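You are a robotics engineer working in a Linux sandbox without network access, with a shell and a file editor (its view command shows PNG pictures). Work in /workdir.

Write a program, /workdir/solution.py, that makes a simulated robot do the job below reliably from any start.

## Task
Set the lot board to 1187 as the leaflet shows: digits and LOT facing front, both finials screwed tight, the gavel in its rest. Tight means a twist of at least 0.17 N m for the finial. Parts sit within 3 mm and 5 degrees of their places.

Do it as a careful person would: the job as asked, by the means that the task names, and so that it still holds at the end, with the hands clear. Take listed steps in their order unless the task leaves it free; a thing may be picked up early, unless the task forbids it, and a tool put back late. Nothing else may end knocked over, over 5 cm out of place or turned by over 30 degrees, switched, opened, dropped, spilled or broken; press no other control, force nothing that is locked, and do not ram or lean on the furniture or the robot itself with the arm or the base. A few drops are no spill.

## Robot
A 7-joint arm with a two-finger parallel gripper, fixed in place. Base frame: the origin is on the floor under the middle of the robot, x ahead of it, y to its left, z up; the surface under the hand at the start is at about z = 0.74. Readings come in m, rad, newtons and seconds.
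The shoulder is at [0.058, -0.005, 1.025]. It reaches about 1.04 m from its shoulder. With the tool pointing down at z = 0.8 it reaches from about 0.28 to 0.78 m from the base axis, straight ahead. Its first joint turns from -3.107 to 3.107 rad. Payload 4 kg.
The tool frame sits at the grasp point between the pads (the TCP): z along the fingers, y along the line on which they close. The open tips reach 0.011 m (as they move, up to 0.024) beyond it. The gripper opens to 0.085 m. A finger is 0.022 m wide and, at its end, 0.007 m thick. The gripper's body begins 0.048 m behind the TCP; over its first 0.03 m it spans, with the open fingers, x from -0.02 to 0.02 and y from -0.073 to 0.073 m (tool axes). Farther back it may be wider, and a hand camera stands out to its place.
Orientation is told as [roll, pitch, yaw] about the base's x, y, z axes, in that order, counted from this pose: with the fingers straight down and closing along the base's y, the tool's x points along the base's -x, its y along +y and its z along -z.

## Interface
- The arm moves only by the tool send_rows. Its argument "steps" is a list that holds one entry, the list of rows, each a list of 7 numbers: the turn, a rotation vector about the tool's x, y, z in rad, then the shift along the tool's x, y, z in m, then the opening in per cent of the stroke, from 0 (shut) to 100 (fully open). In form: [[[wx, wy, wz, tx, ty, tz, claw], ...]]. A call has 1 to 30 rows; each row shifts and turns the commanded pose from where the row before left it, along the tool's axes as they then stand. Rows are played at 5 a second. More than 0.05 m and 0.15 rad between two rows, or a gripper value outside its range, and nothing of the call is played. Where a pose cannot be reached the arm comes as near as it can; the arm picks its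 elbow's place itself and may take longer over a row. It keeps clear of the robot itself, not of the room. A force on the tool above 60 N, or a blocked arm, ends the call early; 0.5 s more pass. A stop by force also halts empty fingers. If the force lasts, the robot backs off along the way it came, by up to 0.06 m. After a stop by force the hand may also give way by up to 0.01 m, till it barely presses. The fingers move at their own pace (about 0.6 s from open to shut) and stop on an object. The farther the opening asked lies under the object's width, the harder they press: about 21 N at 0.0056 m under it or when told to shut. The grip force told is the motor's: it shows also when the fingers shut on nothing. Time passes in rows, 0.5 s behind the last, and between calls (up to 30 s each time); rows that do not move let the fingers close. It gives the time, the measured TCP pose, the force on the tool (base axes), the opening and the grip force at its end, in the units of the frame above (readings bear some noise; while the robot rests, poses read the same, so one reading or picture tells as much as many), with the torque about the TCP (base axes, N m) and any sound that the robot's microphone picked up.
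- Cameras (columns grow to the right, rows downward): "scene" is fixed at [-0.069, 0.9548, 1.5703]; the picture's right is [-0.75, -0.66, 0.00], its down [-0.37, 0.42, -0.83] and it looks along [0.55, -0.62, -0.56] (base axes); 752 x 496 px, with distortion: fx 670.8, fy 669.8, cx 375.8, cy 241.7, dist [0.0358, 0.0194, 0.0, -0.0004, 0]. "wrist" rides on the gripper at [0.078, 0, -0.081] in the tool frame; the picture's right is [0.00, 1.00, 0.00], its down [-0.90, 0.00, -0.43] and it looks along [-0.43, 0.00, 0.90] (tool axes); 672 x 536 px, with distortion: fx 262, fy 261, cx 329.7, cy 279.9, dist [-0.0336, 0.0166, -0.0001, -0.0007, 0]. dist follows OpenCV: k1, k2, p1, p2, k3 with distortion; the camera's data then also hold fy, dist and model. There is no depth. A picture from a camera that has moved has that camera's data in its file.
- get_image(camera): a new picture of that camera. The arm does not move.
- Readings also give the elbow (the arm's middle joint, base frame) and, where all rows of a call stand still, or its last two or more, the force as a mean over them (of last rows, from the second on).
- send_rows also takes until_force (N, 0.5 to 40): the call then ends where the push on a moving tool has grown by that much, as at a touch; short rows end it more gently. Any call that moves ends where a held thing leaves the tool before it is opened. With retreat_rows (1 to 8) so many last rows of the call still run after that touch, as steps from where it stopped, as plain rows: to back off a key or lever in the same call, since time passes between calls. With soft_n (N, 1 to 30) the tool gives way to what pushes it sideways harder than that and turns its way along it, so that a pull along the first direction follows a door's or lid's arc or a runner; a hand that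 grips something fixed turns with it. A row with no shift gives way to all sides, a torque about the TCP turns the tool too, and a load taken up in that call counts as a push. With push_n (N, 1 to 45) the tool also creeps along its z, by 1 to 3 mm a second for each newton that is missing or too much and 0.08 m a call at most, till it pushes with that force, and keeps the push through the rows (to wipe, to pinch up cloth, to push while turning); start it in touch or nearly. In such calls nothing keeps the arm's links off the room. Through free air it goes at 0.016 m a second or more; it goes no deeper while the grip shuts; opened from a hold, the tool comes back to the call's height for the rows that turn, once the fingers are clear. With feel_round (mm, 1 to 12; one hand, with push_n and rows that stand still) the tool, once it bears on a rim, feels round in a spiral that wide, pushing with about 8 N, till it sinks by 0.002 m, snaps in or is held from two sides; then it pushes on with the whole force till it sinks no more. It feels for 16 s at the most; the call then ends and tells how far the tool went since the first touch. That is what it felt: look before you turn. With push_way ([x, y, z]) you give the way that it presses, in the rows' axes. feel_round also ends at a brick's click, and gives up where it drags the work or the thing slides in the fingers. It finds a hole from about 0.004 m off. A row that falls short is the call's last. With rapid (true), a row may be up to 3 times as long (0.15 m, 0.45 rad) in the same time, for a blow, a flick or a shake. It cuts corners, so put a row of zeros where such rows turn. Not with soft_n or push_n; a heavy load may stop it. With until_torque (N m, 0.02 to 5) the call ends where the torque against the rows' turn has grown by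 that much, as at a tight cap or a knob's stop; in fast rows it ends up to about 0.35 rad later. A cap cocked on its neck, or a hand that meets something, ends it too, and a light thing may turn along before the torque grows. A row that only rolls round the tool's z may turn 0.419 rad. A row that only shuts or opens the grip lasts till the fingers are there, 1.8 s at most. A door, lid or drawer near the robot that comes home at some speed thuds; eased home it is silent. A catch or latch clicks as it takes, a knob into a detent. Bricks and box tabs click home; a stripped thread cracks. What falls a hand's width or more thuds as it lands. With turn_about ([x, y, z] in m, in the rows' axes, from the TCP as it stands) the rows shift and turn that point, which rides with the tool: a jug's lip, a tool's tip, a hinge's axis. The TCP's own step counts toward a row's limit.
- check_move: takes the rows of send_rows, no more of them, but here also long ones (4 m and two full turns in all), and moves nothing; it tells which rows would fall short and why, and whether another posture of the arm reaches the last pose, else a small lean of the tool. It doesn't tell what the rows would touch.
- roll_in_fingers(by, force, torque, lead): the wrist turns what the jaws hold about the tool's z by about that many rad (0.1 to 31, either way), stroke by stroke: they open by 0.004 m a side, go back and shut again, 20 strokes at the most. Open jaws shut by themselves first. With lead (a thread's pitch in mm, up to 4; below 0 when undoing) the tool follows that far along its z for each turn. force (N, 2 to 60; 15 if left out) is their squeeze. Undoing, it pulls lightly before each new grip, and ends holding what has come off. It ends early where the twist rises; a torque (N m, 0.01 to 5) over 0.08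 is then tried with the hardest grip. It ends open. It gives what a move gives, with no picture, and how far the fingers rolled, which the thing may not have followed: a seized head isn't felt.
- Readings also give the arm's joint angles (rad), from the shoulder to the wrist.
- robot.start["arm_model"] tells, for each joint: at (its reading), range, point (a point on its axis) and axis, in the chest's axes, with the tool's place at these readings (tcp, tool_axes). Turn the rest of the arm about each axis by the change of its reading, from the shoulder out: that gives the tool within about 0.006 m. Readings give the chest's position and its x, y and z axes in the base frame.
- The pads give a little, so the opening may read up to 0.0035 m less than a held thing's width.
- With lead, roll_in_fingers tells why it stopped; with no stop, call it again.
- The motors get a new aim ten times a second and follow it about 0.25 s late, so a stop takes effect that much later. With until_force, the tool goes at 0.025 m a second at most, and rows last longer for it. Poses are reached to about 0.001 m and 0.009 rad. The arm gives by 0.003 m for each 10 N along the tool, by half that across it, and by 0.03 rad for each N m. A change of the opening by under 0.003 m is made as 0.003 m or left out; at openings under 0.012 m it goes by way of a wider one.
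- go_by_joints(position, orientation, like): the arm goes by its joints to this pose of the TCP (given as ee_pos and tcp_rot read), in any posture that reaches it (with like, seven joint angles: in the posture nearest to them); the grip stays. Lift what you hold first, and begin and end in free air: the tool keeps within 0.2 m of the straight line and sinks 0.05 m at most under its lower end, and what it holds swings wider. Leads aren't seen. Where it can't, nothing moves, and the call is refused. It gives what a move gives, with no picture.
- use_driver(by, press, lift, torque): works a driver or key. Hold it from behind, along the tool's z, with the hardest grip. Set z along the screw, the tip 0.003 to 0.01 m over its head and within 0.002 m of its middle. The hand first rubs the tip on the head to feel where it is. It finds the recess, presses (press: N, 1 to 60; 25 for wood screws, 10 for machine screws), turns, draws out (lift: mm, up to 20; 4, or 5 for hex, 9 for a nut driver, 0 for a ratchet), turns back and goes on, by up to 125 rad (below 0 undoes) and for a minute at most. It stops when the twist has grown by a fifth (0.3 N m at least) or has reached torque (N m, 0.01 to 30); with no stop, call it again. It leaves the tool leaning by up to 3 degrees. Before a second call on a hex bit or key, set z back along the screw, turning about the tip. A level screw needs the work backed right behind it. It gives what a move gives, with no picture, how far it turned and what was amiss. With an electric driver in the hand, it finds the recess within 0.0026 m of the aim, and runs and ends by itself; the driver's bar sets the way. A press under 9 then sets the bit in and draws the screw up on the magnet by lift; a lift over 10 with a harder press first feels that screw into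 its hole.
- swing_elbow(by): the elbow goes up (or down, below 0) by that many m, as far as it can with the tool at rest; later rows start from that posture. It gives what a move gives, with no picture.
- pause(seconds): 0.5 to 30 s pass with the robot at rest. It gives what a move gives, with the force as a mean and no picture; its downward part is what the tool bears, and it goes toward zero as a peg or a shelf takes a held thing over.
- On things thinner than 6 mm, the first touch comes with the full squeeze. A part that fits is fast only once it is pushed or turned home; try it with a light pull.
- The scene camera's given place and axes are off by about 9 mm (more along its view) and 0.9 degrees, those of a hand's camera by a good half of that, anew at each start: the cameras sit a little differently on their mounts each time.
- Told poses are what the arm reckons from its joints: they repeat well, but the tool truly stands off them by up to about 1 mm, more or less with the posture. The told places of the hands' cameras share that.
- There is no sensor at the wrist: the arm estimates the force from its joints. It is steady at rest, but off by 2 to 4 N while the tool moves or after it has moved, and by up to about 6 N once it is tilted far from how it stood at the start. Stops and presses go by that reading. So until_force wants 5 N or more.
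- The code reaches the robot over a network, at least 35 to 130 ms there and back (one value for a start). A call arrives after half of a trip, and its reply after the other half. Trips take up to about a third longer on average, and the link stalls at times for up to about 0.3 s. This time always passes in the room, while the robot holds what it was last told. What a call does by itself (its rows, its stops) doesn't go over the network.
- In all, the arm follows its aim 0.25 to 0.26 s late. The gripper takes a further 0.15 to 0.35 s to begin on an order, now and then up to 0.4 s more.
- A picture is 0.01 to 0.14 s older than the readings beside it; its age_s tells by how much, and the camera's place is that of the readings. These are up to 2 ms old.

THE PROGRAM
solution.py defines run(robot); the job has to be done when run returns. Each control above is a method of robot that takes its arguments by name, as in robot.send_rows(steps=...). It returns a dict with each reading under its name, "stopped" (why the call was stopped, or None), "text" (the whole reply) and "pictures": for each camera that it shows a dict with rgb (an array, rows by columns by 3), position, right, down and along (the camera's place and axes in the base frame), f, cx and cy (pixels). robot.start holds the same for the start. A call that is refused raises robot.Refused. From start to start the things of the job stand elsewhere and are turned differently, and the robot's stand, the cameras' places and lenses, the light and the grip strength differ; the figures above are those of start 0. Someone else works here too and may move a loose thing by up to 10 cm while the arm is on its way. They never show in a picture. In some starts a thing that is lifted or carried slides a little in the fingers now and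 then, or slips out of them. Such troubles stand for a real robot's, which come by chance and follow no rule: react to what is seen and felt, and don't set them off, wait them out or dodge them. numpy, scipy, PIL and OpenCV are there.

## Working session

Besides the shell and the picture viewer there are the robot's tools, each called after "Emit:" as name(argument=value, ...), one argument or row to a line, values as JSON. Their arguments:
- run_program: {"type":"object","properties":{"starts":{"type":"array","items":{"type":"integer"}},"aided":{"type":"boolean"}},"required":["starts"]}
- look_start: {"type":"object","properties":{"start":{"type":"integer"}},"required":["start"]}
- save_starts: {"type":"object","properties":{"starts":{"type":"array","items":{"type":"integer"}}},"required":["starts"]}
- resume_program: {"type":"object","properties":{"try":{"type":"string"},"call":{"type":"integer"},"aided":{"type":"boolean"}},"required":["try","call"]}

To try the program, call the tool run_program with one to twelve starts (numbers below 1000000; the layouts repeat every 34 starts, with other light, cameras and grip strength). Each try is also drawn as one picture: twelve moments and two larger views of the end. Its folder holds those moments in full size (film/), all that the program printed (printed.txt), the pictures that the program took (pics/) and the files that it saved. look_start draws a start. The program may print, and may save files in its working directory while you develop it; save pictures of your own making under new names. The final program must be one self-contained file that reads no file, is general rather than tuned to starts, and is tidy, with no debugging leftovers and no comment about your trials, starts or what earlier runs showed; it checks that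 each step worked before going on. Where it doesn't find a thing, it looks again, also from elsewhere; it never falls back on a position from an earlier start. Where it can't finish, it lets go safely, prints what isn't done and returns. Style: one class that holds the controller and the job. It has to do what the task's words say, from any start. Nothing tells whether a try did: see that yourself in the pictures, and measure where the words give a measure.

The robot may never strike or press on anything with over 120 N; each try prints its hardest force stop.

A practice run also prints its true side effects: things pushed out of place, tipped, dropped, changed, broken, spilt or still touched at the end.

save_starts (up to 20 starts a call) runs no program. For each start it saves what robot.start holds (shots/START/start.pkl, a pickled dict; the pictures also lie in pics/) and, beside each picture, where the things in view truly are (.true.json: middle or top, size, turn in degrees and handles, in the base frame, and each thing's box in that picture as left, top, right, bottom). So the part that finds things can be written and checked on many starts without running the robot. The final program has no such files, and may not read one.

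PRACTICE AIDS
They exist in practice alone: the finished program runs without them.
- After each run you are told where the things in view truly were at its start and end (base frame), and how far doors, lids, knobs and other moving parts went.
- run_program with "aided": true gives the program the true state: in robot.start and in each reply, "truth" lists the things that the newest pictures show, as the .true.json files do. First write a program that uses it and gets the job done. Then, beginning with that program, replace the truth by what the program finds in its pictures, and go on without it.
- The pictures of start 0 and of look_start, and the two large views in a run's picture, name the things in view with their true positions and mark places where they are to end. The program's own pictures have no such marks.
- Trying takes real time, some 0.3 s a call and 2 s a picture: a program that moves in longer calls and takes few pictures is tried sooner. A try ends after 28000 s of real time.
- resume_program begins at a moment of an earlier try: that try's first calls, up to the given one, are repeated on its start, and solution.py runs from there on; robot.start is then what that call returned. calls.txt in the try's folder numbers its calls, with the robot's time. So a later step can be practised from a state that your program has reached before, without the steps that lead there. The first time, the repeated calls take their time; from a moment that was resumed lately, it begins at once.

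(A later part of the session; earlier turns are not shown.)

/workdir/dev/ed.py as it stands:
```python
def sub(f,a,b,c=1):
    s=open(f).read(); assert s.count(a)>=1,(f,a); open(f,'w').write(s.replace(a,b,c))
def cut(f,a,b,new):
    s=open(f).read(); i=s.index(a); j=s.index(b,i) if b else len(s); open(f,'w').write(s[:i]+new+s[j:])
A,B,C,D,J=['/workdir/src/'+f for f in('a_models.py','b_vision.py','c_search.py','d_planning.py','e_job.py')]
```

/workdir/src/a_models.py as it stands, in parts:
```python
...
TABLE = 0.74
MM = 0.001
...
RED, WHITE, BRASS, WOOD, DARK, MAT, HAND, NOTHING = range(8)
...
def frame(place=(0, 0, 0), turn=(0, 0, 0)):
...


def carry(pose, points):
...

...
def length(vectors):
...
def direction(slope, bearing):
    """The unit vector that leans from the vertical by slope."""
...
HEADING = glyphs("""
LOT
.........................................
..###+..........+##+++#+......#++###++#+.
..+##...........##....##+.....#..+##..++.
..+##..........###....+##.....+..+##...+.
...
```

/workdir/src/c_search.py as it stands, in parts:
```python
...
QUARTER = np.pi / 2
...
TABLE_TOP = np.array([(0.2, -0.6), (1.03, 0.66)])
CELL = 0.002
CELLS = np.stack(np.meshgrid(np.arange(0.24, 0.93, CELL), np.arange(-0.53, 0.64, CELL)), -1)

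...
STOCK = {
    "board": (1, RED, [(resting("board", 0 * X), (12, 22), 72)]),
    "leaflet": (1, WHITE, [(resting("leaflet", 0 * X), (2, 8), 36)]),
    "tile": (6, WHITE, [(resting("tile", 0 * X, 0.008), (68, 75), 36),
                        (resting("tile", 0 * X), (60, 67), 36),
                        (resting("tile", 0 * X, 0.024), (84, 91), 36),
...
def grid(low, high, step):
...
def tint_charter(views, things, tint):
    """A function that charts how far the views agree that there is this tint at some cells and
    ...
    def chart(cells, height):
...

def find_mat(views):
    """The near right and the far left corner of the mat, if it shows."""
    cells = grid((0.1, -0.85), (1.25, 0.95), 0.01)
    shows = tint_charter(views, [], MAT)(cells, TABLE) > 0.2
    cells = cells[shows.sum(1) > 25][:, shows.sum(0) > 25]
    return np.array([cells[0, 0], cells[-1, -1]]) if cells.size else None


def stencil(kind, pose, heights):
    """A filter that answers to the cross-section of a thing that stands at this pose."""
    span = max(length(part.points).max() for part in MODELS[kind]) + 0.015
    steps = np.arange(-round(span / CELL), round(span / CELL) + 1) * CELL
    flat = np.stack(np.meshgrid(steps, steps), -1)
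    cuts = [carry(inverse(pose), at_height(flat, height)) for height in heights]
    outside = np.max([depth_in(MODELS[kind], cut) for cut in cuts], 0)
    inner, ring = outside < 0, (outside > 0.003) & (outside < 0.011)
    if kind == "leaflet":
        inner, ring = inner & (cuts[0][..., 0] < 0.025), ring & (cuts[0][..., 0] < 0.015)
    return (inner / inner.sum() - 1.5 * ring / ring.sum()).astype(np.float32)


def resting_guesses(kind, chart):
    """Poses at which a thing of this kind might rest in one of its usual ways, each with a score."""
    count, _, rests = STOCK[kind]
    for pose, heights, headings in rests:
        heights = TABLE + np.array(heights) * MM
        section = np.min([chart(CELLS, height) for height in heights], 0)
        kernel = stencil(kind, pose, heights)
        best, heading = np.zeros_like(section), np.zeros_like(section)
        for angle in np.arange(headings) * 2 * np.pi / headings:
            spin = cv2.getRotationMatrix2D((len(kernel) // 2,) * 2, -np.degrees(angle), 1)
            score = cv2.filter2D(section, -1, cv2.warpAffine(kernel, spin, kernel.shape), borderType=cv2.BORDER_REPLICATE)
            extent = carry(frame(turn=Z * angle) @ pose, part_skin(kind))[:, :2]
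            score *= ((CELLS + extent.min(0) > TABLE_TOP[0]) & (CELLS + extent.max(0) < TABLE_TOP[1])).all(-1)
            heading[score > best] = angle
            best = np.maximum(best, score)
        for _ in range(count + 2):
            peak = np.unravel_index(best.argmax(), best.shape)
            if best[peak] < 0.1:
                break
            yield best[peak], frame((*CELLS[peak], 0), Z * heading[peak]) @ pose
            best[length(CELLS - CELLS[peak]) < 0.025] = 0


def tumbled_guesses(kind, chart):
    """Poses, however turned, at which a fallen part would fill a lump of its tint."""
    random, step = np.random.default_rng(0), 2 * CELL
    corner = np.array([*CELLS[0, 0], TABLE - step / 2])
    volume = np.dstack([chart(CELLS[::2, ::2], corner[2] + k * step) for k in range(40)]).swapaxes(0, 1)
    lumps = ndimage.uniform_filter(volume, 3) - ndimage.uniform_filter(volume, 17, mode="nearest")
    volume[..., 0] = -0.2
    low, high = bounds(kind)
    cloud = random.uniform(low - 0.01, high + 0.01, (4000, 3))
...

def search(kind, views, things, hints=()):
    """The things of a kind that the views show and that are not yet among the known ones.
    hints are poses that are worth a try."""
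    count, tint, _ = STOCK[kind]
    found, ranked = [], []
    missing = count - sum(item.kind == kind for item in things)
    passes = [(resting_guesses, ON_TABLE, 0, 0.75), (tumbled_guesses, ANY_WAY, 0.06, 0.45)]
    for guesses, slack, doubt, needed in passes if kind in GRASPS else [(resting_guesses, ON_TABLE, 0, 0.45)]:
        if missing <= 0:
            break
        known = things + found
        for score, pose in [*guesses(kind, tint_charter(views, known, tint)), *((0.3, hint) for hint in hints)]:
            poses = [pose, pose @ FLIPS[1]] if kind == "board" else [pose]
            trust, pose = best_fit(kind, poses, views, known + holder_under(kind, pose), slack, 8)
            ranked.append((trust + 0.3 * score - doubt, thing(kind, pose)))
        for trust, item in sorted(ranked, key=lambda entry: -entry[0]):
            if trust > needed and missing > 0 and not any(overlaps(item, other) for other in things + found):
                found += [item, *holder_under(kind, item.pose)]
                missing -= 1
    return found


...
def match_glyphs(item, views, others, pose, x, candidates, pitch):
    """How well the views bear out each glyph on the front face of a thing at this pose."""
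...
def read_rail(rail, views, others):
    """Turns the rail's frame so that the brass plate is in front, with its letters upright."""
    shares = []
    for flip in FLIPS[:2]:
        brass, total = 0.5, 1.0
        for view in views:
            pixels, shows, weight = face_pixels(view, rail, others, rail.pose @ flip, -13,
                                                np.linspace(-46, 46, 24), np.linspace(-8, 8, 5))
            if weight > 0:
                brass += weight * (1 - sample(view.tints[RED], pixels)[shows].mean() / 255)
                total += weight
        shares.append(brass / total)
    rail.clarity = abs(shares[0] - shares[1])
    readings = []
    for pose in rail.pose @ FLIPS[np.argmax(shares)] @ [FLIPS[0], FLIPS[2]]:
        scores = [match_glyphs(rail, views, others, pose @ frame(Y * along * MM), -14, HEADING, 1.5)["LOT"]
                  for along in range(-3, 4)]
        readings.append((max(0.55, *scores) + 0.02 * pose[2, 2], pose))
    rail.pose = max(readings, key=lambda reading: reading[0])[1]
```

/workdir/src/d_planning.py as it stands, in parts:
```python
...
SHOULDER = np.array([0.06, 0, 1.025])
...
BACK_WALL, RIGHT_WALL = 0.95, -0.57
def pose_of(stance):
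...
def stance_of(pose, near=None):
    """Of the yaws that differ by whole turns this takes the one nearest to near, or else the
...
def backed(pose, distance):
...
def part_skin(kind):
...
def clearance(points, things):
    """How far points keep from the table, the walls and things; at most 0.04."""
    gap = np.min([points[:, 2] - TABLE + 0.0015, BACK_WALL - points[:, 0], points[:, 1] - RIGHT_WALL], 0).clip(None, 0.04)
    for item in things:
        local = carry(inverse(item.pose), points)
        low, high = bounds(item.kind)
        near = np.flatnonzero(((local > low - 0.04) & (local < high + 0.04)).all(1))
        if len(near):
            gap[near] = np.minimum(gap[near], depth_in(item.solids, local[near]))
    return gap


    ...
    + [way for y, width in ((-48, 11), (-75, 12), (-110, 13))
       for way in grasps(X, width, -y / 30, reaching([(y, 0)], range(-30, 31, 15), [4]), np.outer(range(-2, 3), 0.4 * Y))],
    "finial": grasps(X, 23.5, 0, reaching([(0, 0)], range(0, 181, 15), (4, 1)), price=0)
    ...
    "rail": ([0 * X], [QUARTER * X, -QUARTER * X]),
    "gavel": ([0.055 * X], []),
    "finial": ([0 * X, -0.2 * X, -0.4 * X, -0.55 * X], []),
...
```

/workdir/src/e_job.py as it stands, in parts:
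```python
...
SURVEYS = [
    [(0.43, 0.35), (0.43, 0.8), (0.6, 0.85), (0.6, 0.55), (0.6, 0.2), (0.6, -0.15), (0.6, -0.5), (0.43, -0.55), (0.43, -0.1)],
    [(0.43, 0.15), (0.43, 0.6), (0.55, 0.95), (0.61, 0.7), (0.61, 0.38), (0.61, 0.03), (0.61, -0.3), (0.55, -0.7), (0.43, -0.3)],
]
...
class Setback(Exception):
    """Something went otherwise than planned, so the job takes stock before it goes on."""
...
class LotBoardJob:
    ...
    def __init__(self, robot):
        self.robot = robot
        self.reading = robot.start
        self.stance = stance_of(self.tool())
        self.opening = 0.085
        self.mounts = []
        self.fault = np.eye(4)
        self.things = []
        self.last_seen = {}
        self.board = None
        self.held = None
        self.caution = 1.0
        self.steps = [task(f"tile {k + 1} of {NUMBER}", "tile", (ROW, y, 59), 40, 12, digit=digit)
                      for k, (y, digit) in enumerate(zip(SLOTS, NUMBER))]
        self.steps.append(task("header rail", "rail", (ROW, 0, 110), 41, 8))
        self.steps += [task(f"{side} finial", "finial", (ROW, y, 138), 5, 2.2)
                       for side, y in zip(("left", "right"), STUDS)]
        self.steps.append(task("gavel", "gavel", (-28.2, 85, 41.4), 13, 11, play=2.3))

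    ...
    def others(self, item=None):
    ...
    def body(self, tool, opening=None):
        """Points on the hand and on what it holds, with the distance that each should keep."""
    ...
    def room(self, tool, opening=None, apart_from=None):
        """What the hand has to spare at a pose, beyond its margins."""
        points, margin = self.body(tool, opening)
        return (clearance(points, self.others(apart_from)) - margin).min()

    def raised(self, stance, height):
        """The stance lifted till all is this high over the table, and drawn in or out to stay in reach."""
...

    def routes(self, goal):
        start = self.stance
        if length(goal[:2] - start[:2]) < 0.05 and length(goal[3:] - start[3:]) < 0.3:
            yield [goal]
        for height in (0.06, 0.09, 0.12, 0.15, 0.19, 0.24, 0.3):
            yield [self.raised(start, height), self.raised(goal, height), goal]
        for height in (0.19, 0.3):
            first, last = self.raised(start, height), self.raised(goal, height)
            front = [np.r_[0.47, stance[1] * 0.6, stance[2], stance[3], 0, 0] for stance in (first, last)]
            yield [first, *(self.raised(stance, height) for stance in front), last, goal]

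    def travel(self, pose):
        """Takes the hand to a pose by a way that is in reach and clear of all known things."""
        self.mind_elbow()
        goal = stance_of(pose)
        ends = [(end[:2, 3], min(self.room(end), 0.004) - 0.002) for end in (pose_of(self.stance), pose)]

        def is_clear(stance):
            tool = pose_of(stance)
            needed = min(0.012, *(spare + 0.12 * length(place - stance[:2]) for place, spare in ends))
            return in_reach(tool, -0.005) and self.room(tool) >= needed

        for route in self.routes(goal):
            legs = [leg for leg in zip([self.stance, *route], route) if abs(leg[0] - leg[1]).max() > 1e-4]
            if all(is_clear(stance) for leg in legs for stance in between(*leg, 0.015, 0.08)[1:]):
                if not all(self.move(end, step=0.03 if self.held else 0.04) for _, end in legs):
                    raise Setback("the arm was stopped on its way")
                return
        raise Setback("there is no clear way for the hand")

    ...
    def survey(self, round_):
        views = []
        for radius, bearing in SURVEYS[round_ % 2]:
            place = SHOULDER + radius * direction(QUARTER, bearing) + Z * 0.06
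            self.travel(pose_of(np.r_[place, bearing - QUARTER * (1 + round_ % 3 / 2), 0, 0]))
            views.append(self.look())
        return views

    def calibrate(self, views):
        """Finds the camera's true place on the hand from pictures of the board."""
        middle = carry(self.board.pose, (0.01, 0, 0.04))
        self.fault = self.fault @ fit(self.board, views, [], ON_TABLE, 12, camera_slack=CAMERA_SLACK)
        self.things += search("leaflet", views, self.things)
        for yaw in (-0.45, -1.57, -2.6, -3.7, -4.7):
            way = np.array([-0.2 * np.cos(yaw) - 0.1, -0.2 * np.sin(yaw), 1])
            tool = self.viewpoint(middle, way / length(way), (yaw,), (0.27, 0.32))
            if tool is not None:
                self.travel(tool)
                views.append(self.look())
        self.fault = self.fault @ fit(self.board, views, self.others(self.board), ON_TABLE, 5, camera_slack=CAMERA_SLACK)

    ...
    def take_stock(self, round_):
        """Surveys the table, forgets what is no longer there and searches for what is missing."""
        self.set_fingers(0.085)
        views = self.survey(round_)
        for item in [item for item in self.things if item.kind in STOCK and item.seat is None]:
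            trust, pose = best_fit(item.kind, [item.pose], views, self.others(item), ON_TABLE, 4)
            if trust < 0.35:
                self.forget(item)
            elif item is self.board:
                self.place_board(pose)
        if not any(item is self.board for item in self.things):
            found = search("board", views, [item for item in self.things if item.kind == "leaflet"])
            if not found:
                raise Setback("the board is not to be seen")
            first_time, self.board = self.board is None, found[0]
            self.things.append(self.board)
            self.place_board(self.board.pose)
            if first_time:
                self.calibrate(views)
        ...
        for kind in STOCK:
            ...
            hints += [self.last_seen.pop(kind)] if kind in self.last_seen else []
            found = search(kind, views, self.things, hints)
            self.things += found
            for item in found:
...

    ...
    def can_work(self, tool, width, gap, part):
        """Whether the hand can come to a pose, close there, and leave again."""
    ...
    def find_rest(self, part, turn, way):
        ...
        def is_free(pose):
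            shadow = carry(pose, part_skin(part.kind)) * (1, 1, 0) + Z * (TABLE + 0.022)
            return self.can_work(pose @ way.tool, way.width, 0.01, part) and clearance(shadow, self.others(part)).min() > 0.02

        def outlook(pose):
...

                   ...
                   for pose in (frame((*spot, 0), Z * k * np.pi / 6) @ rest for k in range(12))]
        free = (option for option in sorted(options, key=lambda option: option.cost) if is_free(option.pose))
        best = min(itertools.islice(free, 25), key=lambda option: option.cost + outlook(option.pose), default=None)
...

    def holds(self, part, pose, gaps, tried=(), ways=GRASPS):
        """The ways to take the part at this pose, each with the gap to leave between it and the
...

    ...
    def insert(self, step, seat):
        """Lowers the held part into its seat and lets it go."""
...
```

```bash
cd /workdir && cp -r src /tmp/src_bak1 && ls /tmp/*.pkl; cat dev/t_lot.py dev/t_mat.py dev/t_stock.py dev/t_plan.py; grep -n "CELLS\|TABLE_TOP\|BACK_WALL\|RIGHT_WALL" src/*.py dev/*.py
```

```text
/tmp/lot.pkl
/tmp/rails.pkl
import sys,re; sys.path.insert(0,'/workdir/dev')
from lab import *
ims=[]; cases=[]
for r in sorted(glob.glob('/workdir/runs/02[35]_*')):
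    run=r.split('/')[-1]; L=open(r+'/log.txt').read()
    ms=re.findall(r'ERR \[.*?\] yaw (\S+) tilt (\d+)\n  studied #(\d+) rail None (\S+) \[(.*?)\]',L)
    if not ms: continue
    R=replies(run); F=fault_of(run)
    for yaw,tilt,n,cl,p in ms:
        if 30<int(tilt)<150: continue
        n=int(n); a=np.array(p.split(),float); pose=frame(a[:3]*MM,np.radians(a[3:]))
        idx=[k for k in range(n,n-12,-1) if R[k][0]=='get_image'][:2]
        V=[rview(R,k,F) for k in idx]; cases.append((run,n,int(tilt),pose,V))
pickle.dump([(a,b,c,d,[Record(**{**v.__dict__,'hand':Record(pose=v.hand.pose,solids=v.hand.solids)}) for v in V]) for a,b,c,d,V in cases],open('/tmp/lot.pkl','wb'))
for run,n,tilt,pose,V in cases:
    if pose[2,2]<0: pose=pose@FLIPS[2]
    rail=thing('rail',pose); oth=[t for t in scene(V[0].truth) if t.kind in('board','leaflet')]
    sc=[max(match_glyphs(rail,V,oth,p@frame(Y*al*MM),-14,HEADING,1.5)['LOT'] for al in range(-3,4)) for p in (pose,pose@FLIPS[2])]
    w=[face_pixels(v,rail,oth,pose,-14,np.linspace(-30,30,9),np.linspace(-8,8,5))[2] for v in V]
    print(run,n,tilt,np.round(sc,2),np.round(w,1))
    if tilt>150 or sc[0]<.6:
        v=V[int(np.argmax(w))]; px=face_pixels(v,rail,oth,pose,-14,np.arange(50,-50,-.25),np.arange(17,-17,-.25))[0]
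        im=sample(v.rgb,px).astype(np.uint8)[...,::-1].copy(); cv2.putText(im,'%s %d'%(run,n),(3,14),0,.5,(0,255,0)); ims.append(im)
sheet(ims,3)
import sys; sys.path.insert(0,'/workdir/dev')
from lab import *
for r in sorted(glob.glob('/workdir/runs/02[35]_*')+glob.glob('/workdir/runs/015_*')):
    run=r.split('/')[-1]; R=replies(run); V=[rview(R,n) for n in [n for n in range(1,40) if R[n][0]=='get_image'][:9]]
    b=np.array(next(t for v in V for t in v.truth if 'board' in t['name'])['centre'][:2]); t=time.time()
    print(run,b,((find_mat(V)-b)*1000).round().ravel(),round(time.time()-t,1))
"""tile search on recorded surveys: t_stock.py kind [runs]"""
import sys; sys.path.insert(0,'/workdir/dev')
from lab import *
import re
from multiprocessing import Pool
kind=sys.argv[1]
def surveys(run):
    L=open(f'runs/{run}/log.txt').read().split('\n'); S_={}
    for l in L:
        m=re.match(r'  stock #(\d+) (board|leaflet) .*?\[(.*)\]',l)
        if m:
            a=np.array(m[3].split(),float); S_.setdefault(int(m[1]),[]).append(thing(m[2],frame(a[:3]*MM,np.radians(a[3:]))))
    return S_
def job(a):
    run,n,first=a; known=surveys(run)[n]; R=replies(run); F=fault_of(run)
    V=rviews(R,0 if first else n-22,n,F); V=V if first else V[-9:]
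    T={}
    for v in V:
        for t in v.truth or []:
            if kind in t['name'] and 'holder' not in t['name']: T[tuple(np.round(t['centre'],2))]=t
    T=list(T.values()); b=known[0].pose if known[0].kind=='board' else known[1].pose
    seated=[t for t in T if kind=='tile' and abs(carry(inverse(b),t['centre'])[0]-.04)<.003 and abs(t['centre'][2]-.799)<.002 and t['tilt']<3]
    known+=[thing('tile',frame(t['centre'],turn_of(b))) for t in seated]; T=[t for t in T if not any(t is s for s in seated)]
    t0=time.process_time(); found=[f for f in search(kind,V,known) if f.kind==kind]; o=[]
    for f in found:
        c=carry(f.pose,{"finial":(0,0,.009),"gavel":(0,-.0905,0)}.get(kind,(0,0,0)))
        t=min(T,key=lambda t:length(c-t['centre'])) if T else None; e=length(c-t['centre'])*1000 if t else 999
        tr_=best_fit(kind,[f.pose],V,known+[g for g in found if g is not f]+holder_under(kind,f.pose),ON_TABLE,4)[0]
        o.append('%.1f(%.2f)'%(e,tr_) if e<15 else 'FALSE%s(%.2f)'%(six(f.pose)[:3].round(),tr_))
        if e<15: T=[u for u in T if u is not t]
    return '%s #%d %s MISSED %s %.0fs'%(run,n,' '.join(o),[(t['centre'],t['tilt']) for t in T],time.process_time()-t0)
runs=sys.argv[2:] or [r for r in sorted(os.listdir('runs')) if r[:3] in('011',)]
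jobs=[(r,n,k==0) for r in runs for k,n in enumerate(surveys(r))]
with Pool(2) as p:
    for l in p.imap(job,jobs): print(l,flush=True)
import sys; sys.path.insert(0,'/workdir/dev')
from lab import *
class Rb: pass
rb=Rb(); rb.start=replies('009_start3')[0][1]
def job(bx,by,k):
    J=LotBoardJob(rb); J.board=thing('board',frame((bx,by,.74)))
    J.things=[J.board,thing('leaflet',frame((bx+.17,by,.74)))]
    for st in J.steps[:k]:
        p=thing(st.kind,J.board.pose@st.seat); p.seat=st.seat; J.things.append(p)
    return J
def chain(J,k,pose):
    st=J.steps[k]; p=thing(st.kind,pose); p.digit=st.digit; p.clarity=1; J.things.append(p); out=[]; t=time.time()
    for _ in range(5):
        try: pl=J.plan(p,st)
        except Setback as e: out.append('FAIL'); break
        a=stance_of(pl.pose@pl.way.tool); b=stance_of((J.board.pose@pl.seat if pl.rest is None else pl.rest)@pl.way.tool)
        out.append('w%d lean %d->%d%s'%(pl.way.width*1000,np.degrees(length(a[4:])),np.degrees(length(b[4:])),'' if pl.rest is None else ' rest '+str(attitude(pl.rest).round(1))))
        if pl.rest is None: break
        p.pose=pl.rest
        if st.kind=='finial': p.pose=frame(pl.rest[:3,3]*(1,1,0))@resting('finial',0*X)
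    return ' | '.join(out)+' %.1fs'%(time.time()-t)
if __name__=='__main__':
  rng=np.random.default_rng(1)
  for k,turns in ((2,[QUARTER*Y,-QUARTER*Y,QUARTER*X,np.pi*X]),(4,[0*X,QUARTER*Y,np.pi*Y]),(5,[QUARTER*X]*3),(7,[.055*X]*4)):
    for turn in turns:
      for rep in range(2):
        J=job(rng.choice([.53,.63]),rng.choice([0,.1,.2]),k); kind=J.steps[k].kind
        pos=(rng.uniform(.36,.68),rng.uniform(.38,.45) if kind=='tile' else rng.uniform(-.36,-.3),0); h=rng.uniform(0,6.28)
        print(kind,turn.round(1),np.round(pos[:2],2),round(h,1),J.board.pose[:2,3],chain(J,k,frame(pos,Z*h)@resting(kind,turn)))
src/c_search.py:10:TABLE_TOP = np.array([(0.2, -0.6), (1.03, 0.66)])
src/c_search.py:12:CELLS = np.stack(np.meshgrid(np.arange(0.24, 0.93, CELL), np.arange(-0.53, 0.64, CELL)), -1)
src/c_search.py:91:        section = np.min([chart(CELLS, height) for height in heights], 0)
src/c_search.py:98:            score *= ((CELLS + extent.min(0) > TABLE_TOP[0]) & (CELLS + extent.max(0) < TABLE_TOP[1])).all(-1)
src/c_search.py:105:            yield best[peak], frame((*CELLS[peak], 0), Z * heading[peak]) @ pose
src/c_search.py:106:            best[length(CELLS - CELLS[peak]) < 0.025] = 0
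src/c_search.py:112:    corner = np.array([*CELLS[0, 0], TABLE - step / 2])
src/c_search.py:113:    volume = np.dstack([chart(CELLS[::2, ::2], corner[2] + k * step) for k in range(40)]).swapaxes(0, 1)
src/d_planning.py:8:BACK_WALL, RIGHT_WALL = 0.95, -0.57
src/d_planning.py:88:    gap = np.min([points[:, 2] - TABLE + 0.0015, BACK_WALL - points[:, 0], points[:, 1] - RIGHT_WALL], 0).clip(None, 0.04)
```

```bash
cd /workdir && cat > /tmp/e1.py <<'EOF'
import sys; sys.path.insert(0,'/workdir/dev')
from ed import *
# mat in the search
sub(C,'''TABLE_TOP = np.array([(0.2, -0.6), (1.03, 0.66)])
CELL = 0.002
CELLS = np.stack(np.meshgrid(np.arange(0.24, 0.93, CELL), np.arange(-0.53, 0.64, CELL)), -1)
''','''CELL = 0.002
''')
cut(C,'def resting_guesses','def tumbled_guesses','''def on_mat(mat, low, high, border):
    """Whether boxes, given by their corners, lie on the mat and keep this far from its edges."""
    return ((low > mat[0] + border) & (high < mat[1] - border)).all(-1)


def resting_guesses(kind, chart, mat):
    """Poses at which a thing of this kind might rest in one of its usual ways, each with a score."""
    count, _, rests = STOCK[kind]
    cells = grid(*mat, CELL)
    for pose, heights, headings in rests:
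        heights = TABLE + np.array(heights) * MM
        section = np.min([chart(cells, height) for height in heights], 0)
        kernel = stencil(kind, pose, heights)
        best, heading = np.zeros_like(section), np.zeros_like(section)
        for angle in np.arange(headings) * 2 * np.pi / headings:
            spin = cv2.getRotationMatrix2D((len(kernel) // 2,) * 2, -np.degrees(angle), 1)
            score = cv2.filter2D(section, -1, cv2.warpAffine(kernel, spin, kernel.shape),
                                 borderType=cv2.BORDER_REPLICATE)
            extent = carry(frame(turn=Z * angle) @ pose, part_skin(kind))[:, :2]
            score *= on_mat(mat, cells + extent.min(0), cells + extent.max(0), -0.03)
            heading[score > best] = angle
            best = np.maximum(best, score)
        for _ in range(count + 2):
            peak = np.unravel_index(best.argmax(), best.shape)
            if best[peak] < 0.1:
                break
            yield best[peak], frame((*cells[peak], 0), Z * heading[peak]) @ pose
            best[length(cells - cells[peak]) < 0.025] = 0


''')
sub(C,'def tumbled_guesses(kind, chart):','def tumbled_guesses(kind, chart, mat):')
sub(C,'''    corner = np.array([*CELLS[0, 0], TABLE - step / 2])
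    volume = np.dstack([chart(CELLS[::2, ::2], corner[2] + k * step) for k in range(40)]).swapaxes(0, 1)
''','''    corner, cells = np.array([*mat[0], TABLE - step / 2]), grid(*mat, step)
    volume = np.dstack([chart(cells, corner[2] + k * step) for k in range(40)]).swapaxes(0, 1)
''')
sub(C,'def search(kind, views, things, hints=()):','def search(kind, views, mat, things, hints=()):')
sub(C,'''        for score, pose in [*guesses(kind, tint_charter(views, known, tint)), *((0.3, hint) for hint in hints)]:
''','''        chart = tint_charter(views, known, tint)
        for score, pose in [*guesses(kind, chart, mat), *((0.3, hint) for hint in hints)]:
''')
# LOT reading
sub(C,'''        scores = [match_glyphs(rail, views, others, pose @ frame(Y * along * MM), -14, HEADING, 1.5)["LOT"]
                  for along in range(-3, 4)]
        readings.append((max(0.55, *scores) + 0.02 * pose[2, 2], pose))
''','''        scores = [match_glyphs(rail, views, others, pose @ frame((0, y * MM, z * MM)), -13, HEADING, 1.5)["LOT"]
                  for y in range(-3, 4) for z in (-2.5, -1.5, -0.5)]
        readings.append((max(0.5, *scores) + 0.02 * pose[2, 2], pose))
''')
# walls
sub(D,'BACK_WALL, RIGHT_WALL = 0.95, -0.57\n','')
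sub(D,'''    """How far points keep from the table, the walls and things; at most 0.04."""
    gap = np.min([points[:, 2] - TABLE + 0.0015, BACK_WALL - points[:, 0], points[:, 1] - RIGHT_WALL], 0).clip(None, 0.04)
''','''    """How far points keep from the table and from things; at most 0.04."""
    gap = np.minimum(points[:, 2] - TABLE + 0.0015, 0.04)
''')
sub(J,'''        self.board = None
        self.held = None
''','''        self.mat = None
        self.board = None
        self.held = None
''')
sub(J,'''        """What the hand has to spare at a pose, beyond its margins."""
        points, margin = self.body(tool, opening)
        return (clearance(points, self.others(apart_from)) - margin).min()
''','''        """What the hand has to spare at a pose, beyond its margins. Walls and other people's work
        begin just past the mat's back and sides."""
        points, margin = self.body(tool, opening)
        gap = clearance(points, self.others(apart_from))
        if self.mat is not None:
            inside = np.column_stack([self.mat[1] - points[:, :2], points[:, 1] - self.mat[0, 1]])
            gap = np.minimum(gap, inside.min(1) + 0.015)
        return (gap - margin).min()
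''')
sub(J,'''            place = SHOULDER + radius * direction(QUARTER, bearing) + Z * 0.06
''','''            place = SHOULDER + radius * direction(QUARTER, bearing) + Z * 0.06
            if self.mat is not None:
                place[1] = np.clip(place[1], *self.mat[:, 1] + (0.15, -0.15))
''')
sub(J,'search("leaflet", views, self.things)','search("leaflet", views, self.mat, self.things)')
sub(J,'search("board", views, [item','search("board", views, self.mat, [item')
sub(J,'search(kind, views, self.things, hints)','search(kind, views, self.mat, self.things, hints)')
sub(J,'''        views = self.survey(round_)
''','''        views = self.survey(round_)
        if self.mat is None:
            self.mat = find_mat(views)
            if self.mat is None:
                raise Setback("the mat is not to be seen")
''')
EOF
python3 /tmp/e1.py && grep -n "def free_spots" -A14 src/e_job.py && sed -n 60,120p dev/lab.py
```

```text
341:    def free_spots(self, part):
342-        """Places on the table in front of the robot that lie well apart, the roomiest first."""
343-        spots = np.array(list(itertools.product(np.arange(0.38, 0.63, 0.03), np.arange(-0.34, 0.4, 0.04))))
344-        taken = np.vstack([carry(item.pose, part_skin(item.kind)[::7])[:, :2] for item in self.others(part)])
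345-        space = np.array([length(taken - spot).min() for spot in spots])
346-        chosen = []
347-        for spot in spots[np.argsort(0.15 * length(spots - (0.46, 0)) - space.clip(None, 0.13))]:
348-            if len(chosen) < 12 and all(length(spot - other) > 0.055 for other in chosen):
349-                chosen.append(spot)
350-        return chosen
351-
352-    def find_rest(self, part, turn, way):
353-        """A pose at which the part, turned like this and held this way, can be put down and is
354-        easily taken again."""
355-        def is_free(pose):
                for k in set(own):
                    m=(own==k)&(cl>0.2)
                    if m.any(): M.append((ji,v,k,q[m],np.sqrt(cl[m])))
        nj=len(jobs); per=12 if cam else 6
        def res(y):
            P=[np.asarray(p,float)*MM for p,t in make(dict(zip(keys,y)))]; o=[]; e=y[len(keys):].reshape(nj,per)
            T=[frame(j['item'].pose[:3,3]+a[:3]*MM,a[3:6]*.01)@shifted(j['item'].pose,-j['item'].pose[:3,3]) for j,a in zip(jobs,e)]
            C=[frame(a[6:9]*MM,a[9:]*.01) if cam else np.eye(4) for a in e]; cache={}
            for ji,v,k,q,w in M:
                if (ji,id(v)) not in cache: cache[ji,id(v)]=inverse(v.camera@C[ji])@T[ji]
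                s=carry(cache[ji,id(v)],P[k]); px=s[:,:2]/np.maximum(s[:,2:],.005)*v.focus+v.centre
                eq=ConvexHull(px).equations; o.append((q@eq[:,:2].T+eq[:,2]).max(1)*w)
            return np.concatenate(o),T,C
        y=np.r_[x,np.zeros(nj*per)]; S_=np.r_[sig,np.concatenate([np.r_[j['slack'][:3]/MM,j['slack'][3:]*100,[5]*3+[1]*3][:per] for j in jobs])]; y0=np.r_[x0,np.zeros(nj*per)]
        r=res(y)[0]; J=np.array([(res(y+0.02*d)[0]-r)/0.02 for d in np.eye(len(y))]).T; dy=0*y
        for tol in (span*.6,span*.4,span*.25,span*.2,span*.2):
            w=1/(1+((r+J@dy)/tol)**2)**2; dy=np.linalg.solve(J.T@(J*w[:,None])+np.diag(S_**-2.),-J.T@(r*w)-(y-y0)/S_**2)
        y+=dy; x=y[:len(keys)]; r,T,C=res(y)
        for j,t,c in zip(jobs,T,C):
            j['item'].pose=t; j['fault']=j.get('fault',np.eye(4))@c
            for v in j['views']: v.camera=v.camera@c
        if verbose: print(span,len(r),np.median(abs(r)).round(3))
    sd=np.sqrt(np.diag(np.linalg.inv(J.T@(J*w[:,None])+np.diag(S_**-2.))))
    print(', '.join(f'{k} {a:.2f}±{b:.2f}' for k,a,b in zip(keys,x,sd)))
    solids=[solid(p,t) for p,t in make(dict(zip(keys,x)))]
    for j in jobs: j['item'].solids=solids
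    return dict(zip(keys,x))

KIND={'lot board':'board','header rail':'rail','finial':'finial','gavel':'gavel','tile holder':'holder','leaflet':'leaflet'}
def from_truth(t):
    n=t['name']; k='tile' if n.startswith('number') else KIND.get(n)
    if not k: return None
    T=frame(t['centre'],(0,0,np.radians(t['yaw']+90)))
    if k in('board','holder'): T[2,3]=TABLE
    if k=='leaflet': T[2,3]=TABLE; T=T@frame((-.0965,0,0))
    if k=='gavel': T=T@frame((0,.0905,0.004),(0.04,0,0))
    if k=='finial': T=T@frame(turn=(np.radians(t['tilt']),0,0))@frame((0,0,-.009))
    a=thing(k,T); a.name=n; return a
def scene(T): return [x for x in map(from_truth,T) if x]
def replies(run):
    f=open(f'/workdir/runs/{run}/replies.pkl','rb'); R=[('start',pickle.load(f))]
    while True:
        try: R.append(pickle.load(f))
        except EOFError: return R
def fault_of(run):
    import re
    l=[l for l in open(f'/workdir/runs/{run}/log.txt') if l.startswith('calibrated')]
    if not l: return np.eye(4)
    a=np.array(re.findall(r'\[(.*?)\]',l[0])[0].split(),float); return frame(a[:3]*MM,np.radians(a[3:]))
def rview(R,n,fault=np.eye(4)):
    d=R[n][1]; p=dict(d['pictures']['wrist']); p['rgb']=cv2.imdecode(p['rgb'],1)
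    w=next(r[1]['gripper_width'] for r in R[n::-1] if isinstance(r[1],dict) and 'gripper_width' in r[1])
    v=make_view(p,MOUNT,fault,w); v.truth=d.get('truth'); v.n=n; return v
def rviews(R,a,b,fault=np.eye(4)): return [rview(R,n,fault) for n in range(a,min(b+1,len(R))) if R[n][0]=='get_image']
def tintim(v): return np.dstack([v.tints[WHITE],np.maximum(v.tints[BRASS],v.tints[WOOD]//2),v.tints[RED]])
```

```bash
cd /workdir && cat > /tmp/e2.py <<'EOF'
import sys; sys.path.insert(0,'/workdir/dev')
from ed import *
cut(C,'def find_mat','def stencil','''def find_mat(views):
    """The near right and the far left corner of the mat, if it shows."""
    cells = grid((0.1, -0.85), (1.25, 0.95), 0.01)
    shows = tint_charter(views, [], MAT)(cells, TABLE) > 0.2
    cells = cells[shows.sum(1) > 25][:, shows.sum(0) > 25]
    return np.array([cells[0, 0], cells[-1, -1]]) if min(cells.shape[:2]) > 50 else None


''')
sub(J,'''        for radius, bearing in SURVEYS[round_ % 2]:
            place = SHOULDER + radius * direction(QUARTER, bearing) + Z * 0.06
            if self.mat is not None:
                place[1] = np.clip(place[1], *self.mat[:, 1] + (0.15, -0.15))
''','''        sides = (-0.29, 0.46) if self.mat is None else self.mat[:, 1] + (0.15, -0.15)
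        for radius, bearing in SURVEYS[round_ % 2]:
            place = SHOULDER + radius * direction(QUARTER, bearing) + Z * 0.06
            place[1] = np.clip(place[1], *sides)
''')
cut(J,'    def routes','    def travel','''    def routes(self, goal):
        """Ways to a stance: straight; over the top; the same with the hand drawn back at either
        end; and round by the front."""
        start = self.stance
        if length(goal[:2] - start[:2]) < 0.05 and length(goal[3:] - start[3:]) < 0.3:
            yield [goal]
        for backs in itertools.product((0, 0.08), repeat=2):
            first, last = (stance_of(backed(pose_of(end), back), end[3]) for end, back in zip((start, goal), backs))
            for height in (0.06, 0.09, 0.12, 0.15, 0.19, 0.24, 0.3):
                yield [first, self.raised(first, height), self.raised(last, height), last, goal]
            for height in (0.19, 0.3):
                up, over = self.raised(first, height), self.raised(last, height)
                front = [np.r_[0.47, stance[1] * 0.6, stance[2], stance[3], 0, 0] for stance in (up, over)]
                yield [first, up, *(self.raised(stance, height) for stance in front), over, last, goal]

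''')
sub(J,'''        spots = np.array(list(itertools.product(np.arange(0.38, 0.63, 0.03), np.arange(-0.34, 0.4, 0.04))))
''','''        spots = grid((0.38, -0.34), (0.63, 0.4), 0.03).reshape(-1, 2)
        spots = spots[on_mat(self.mat, spots, spots, 0.08)]
''')
sub(J,'''            return self.can_work(pose @ way.tool, way.width, 0.01, part) and clearance(shadow, self.others(part)).min() > 0.02
''','''            return (on_mat(self.mat, shadow[:, :2], shadow[:, :2], 0.03).all()
                    and clearance(shadow, self.others(part)).min() > 0.02
                    and self.can_work(pose @ way.tool, way.width, 0.01, part))
''')
cut(J,'        free = (option for option in sorted','    def holds','''        best, least = None, np.inf
        for option in sorted(options, key=lambda option: option.cost):
            if option.cost < least - 0.5 and is_free(option.pose):
                cost = option.cost + outlook(option.pose)
                if cost < least:
                    best, least = option.pose, cost
        return best

''')
# gavel that stands on the end of its head
sub(D,'np.outer(range(-2, 3), 0.4 * Y))]','np.outer(range(-4, 5), 0.4 * Y))]')
sub(D,'''    "gavel": ([0.055 * X], []),''','''    "gavel": ([0.055 * X], [0.5 * Y, -0.5 * Y, 0.8 * Y, -0.8 * Y]),''')
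EOF
python3 /tmp/e2.py; grep -n "outlook" -B3 -A3 src/e_job.py | head -50; grep -n "TESTDROP\|SETBACK\|studied.*gavel\|plan gavel" runs/025_start17/log.txt runs/025_start21/log.txt | tail -50
```

```text
363-                    and clearance(shadow, self.others(part)).min() > 0.02
364-                    and self.can_work(pose @ way.tool, way.width, 0.01, part))
365-
366:        def outlook(pose):
367-            return next((plan.way.cost for plan in self.holds(part, pose, [0.018])), 20)
368-
369-        rest = resting(part.kind, turn)
--
376-        best, least = None, np.inf
377-        for option in sorted(options, key=lambda option: option.cost):
378-            if option.cost < least - 0.5 and is_free(option.pose):
379:                cost = option.cost + outlook(option.pose)
380-                if cost < least:
381-                    best, least = option.pose, cost
382-        return best
runs/025_start17/log.txt:180:SETBACK #269 in move the part slipped out of the fingers
runs/025_start17/log.txt:239:  studied #359 gavel None 0.0 [393.9 -85.3 757.6   3.1   0.4  15.6]
runs/025_start17/log.txt:240:  plan gavel grasp [ -4. -48.  16.] [ 0.24  0.   -0.97] gap 0.018 at [ 0.4  -0.13  0.77 -1.3   0.12 -0.22] to seat [ 0.55  0.09  0.8  -1.57  0.   -0.24]
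runs/025_start17/log.txt:246:TESTDROP #369 gavel [499.1  60.8 816.7   0.7   0.3   5.1]
runs/025_start17/log.txt:247:SETBACK #372 in move the part slipped out of the fingers
runs/025_start17/log.txt:255:  studied #397 gavel None 0.0 [501.1  53.  763.8   4.8 -10.5   2. ]
runs/025_start17/log.txt:256:  plan gavel grasp [ 0.  0. 13.] [ 0.  0. -1.] gap 0.01 at [ 0.5   0.05  0.78 -1.54  0.09 -0.18] to rest [ 0.38 -0.14  0.77 -1.05  0.05  0.03]
runs/025_start17/log.txt:260:SETBACK #407 in pick the fingers missed the gavel
runs/025_start17/log.txt:268:  studied #430 gavel None 0.0 [493.7  49.5 774.1   7.9  87.8   3.9]
runs/025_start17/log.txt:269:SETBACK #430 in plan there is no way to take the gavel
runs/025_start17/log.txt:278:  studied #454 gavel None 0.0 [493.5  49.5 774.1   7.8  87.8   4. ]
runs/025_start17/log.txt:279:SETBACK #454 in plan there is no way to take the gavel
runs/025_start17/log.txt:287:  studied #476 gavel None 0.0 [493.1  49.4 775.2   7.5  87.7   4.6]
runs/025_start17/log.txt:288:SETBACK #476 in plan there is no way to take the gavel
runs/025_start17/log.txt:297:  studied #499 gavel None 0.0 [492.7  49.6 775.2   7.4  87.7   4.6]
runs/025_start17/log.txt:298:SETBACK #499 in plan there is no way to take the gavel
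runs/025_start17/log.txt:307:  studied #523 gavel None 0.0 [492.6  49.3 774.2   7.4  88.1   4.6]
runs/025_start17/log.txt:308:SETBACK #523 in plan there is no way to take the gavel
runs/025_start17/log.txt:316:  studied #545 gavel None 0.0 [492.9  49.7 774.2   7.5  88.1   4.6]
runs/025_start17/log.txt:317:SETBACK #545 in plan there is no way to take the gavel
runs/025_start17/log.txt:326:  studied #568 gavel None 0.0 [492.8  49.5 775.3   7.3  87.6   4.5]
runs/025_start17/log.txt:327:SETBACK #568 in plan there is no way to take the gavel
runs/025_start17/log.txt:336:  studied #592 gavel None 0.0 [492.6  49.7 775.3   7.3  87.6   4.5]
runs/025_start17/log.txt:337:SETBACK #592 in plan there is no way to take the gavel
runs/025_start21/log.txt:96:TESTDROP #133 rail [ 689.6 -252.5  891.4    0.1    0.2    3.3]
runs/025_start21/log.txt:98:SETBACK #136 in move the part slipped out of the fingers
runs/025_start21/log.txt:136:TESTDROP #192 finial [ 767.1 -119.1  937.7   17.7  125.8 -126.2]
runs/025_start21/log.txt:138:SETBACK #195 in move the part slipped out of the fingers
runs/025_start21/log.txt:212:  studied #307 gavel None 0.0 [ 546.9 -194.3  757.6    3.1    0.5   19.2]
runs/025_start21/log.txt:213:  plan gavel grasp [ -4. -38.  15.] [ 0.28  0.   -0.96] gap 0.018 at [ 0.56 -0.23  0.77 -4.39  0.14 -0.25] to seat [ 0.6   0.1   0.8  -4.71  0.   -0.28]
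runs/025_start21/log.txt:219:TESTDROP #317 gavel [ 558.7 -118.4  848.1    2.4    0.9   14.8]
runs/025_start21/log.txt:220:SETBACK #320 in move the part slipped out of the fingers
runs/025_start21/log.txt:229:  studied #345 gavel None 0.0 [ 602.5 -120.6  775.    13.7   87.3   -1.8]
runs/025_start21/log.txt:230:SETBACK #345 in plan there is no way to take the gavel
runs/025_start21/log.txt:238:  studied #367 gavel None 0.0 [ 602.4 -120.6  775.    13.8   87.3   -1.9]
runs/025_start21/log.txt:239:SETBACK #367 in plan there is no way to take the gavel
runs/025_start21/log.txt:248:  studied #390 gavel None 0.0 [ 602.4 -120.4  775.    13.7   87.3   -1.8]
runs/025_start21/log.txt:249:SETBACK #390 in plan there is no way to take the gavel
runs/025_start21/log.txt:258:  studied #414 gavel None 0.0 [ 602.7 -120.5  775.    13.7   87.3   -1.8]
runs/025_start21/log.txt:259:SETBACK #414 in plan there is no way to take the gavel
runs/025_start21/log.txt:267:  studied #436 gavel None 0.0 [ 602.7 -120.5  775.    13.7   87.3   -1.8]
runs/025_start21/log.txt:268:SETBACK #436 in plan there is no way to take the gavel
runs/025_start21/log.txt:277:  studied #459 gavel None 0.0 [ 602.4 -120.7  775.    13.7   87.3   -1.8]
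runs/025_start21/log.txt:278:SETBACK #459 in plan there is no way to take the gavel
runs/025_start21/log.txt:287:  studied #483 gavel None 0.0 [ 602.7 -120.7  775.    13.7   87.3   -1.8]
runs/025_start21/log.txt:288:SETBACK #483 in plan there is no way to take the gavel
runs/025_start21/log.txt:296:  studied #505 gavel None 0.0 [ 602.6 -120.5  775.    13.7   87.3   -1.8]
runs/025_start21/log.txt:297:SETBACK #505 in plan there is no way to take the gavel
runs/025_start21/log.txt:306:  studied #528 gavel None 0.0 [ 602.5 -120.6  775.    13.7   87.3   -1.8]
runs/025_start21/log.txt:307:SETBACK #528 in plan there is no way to take the gavel
```

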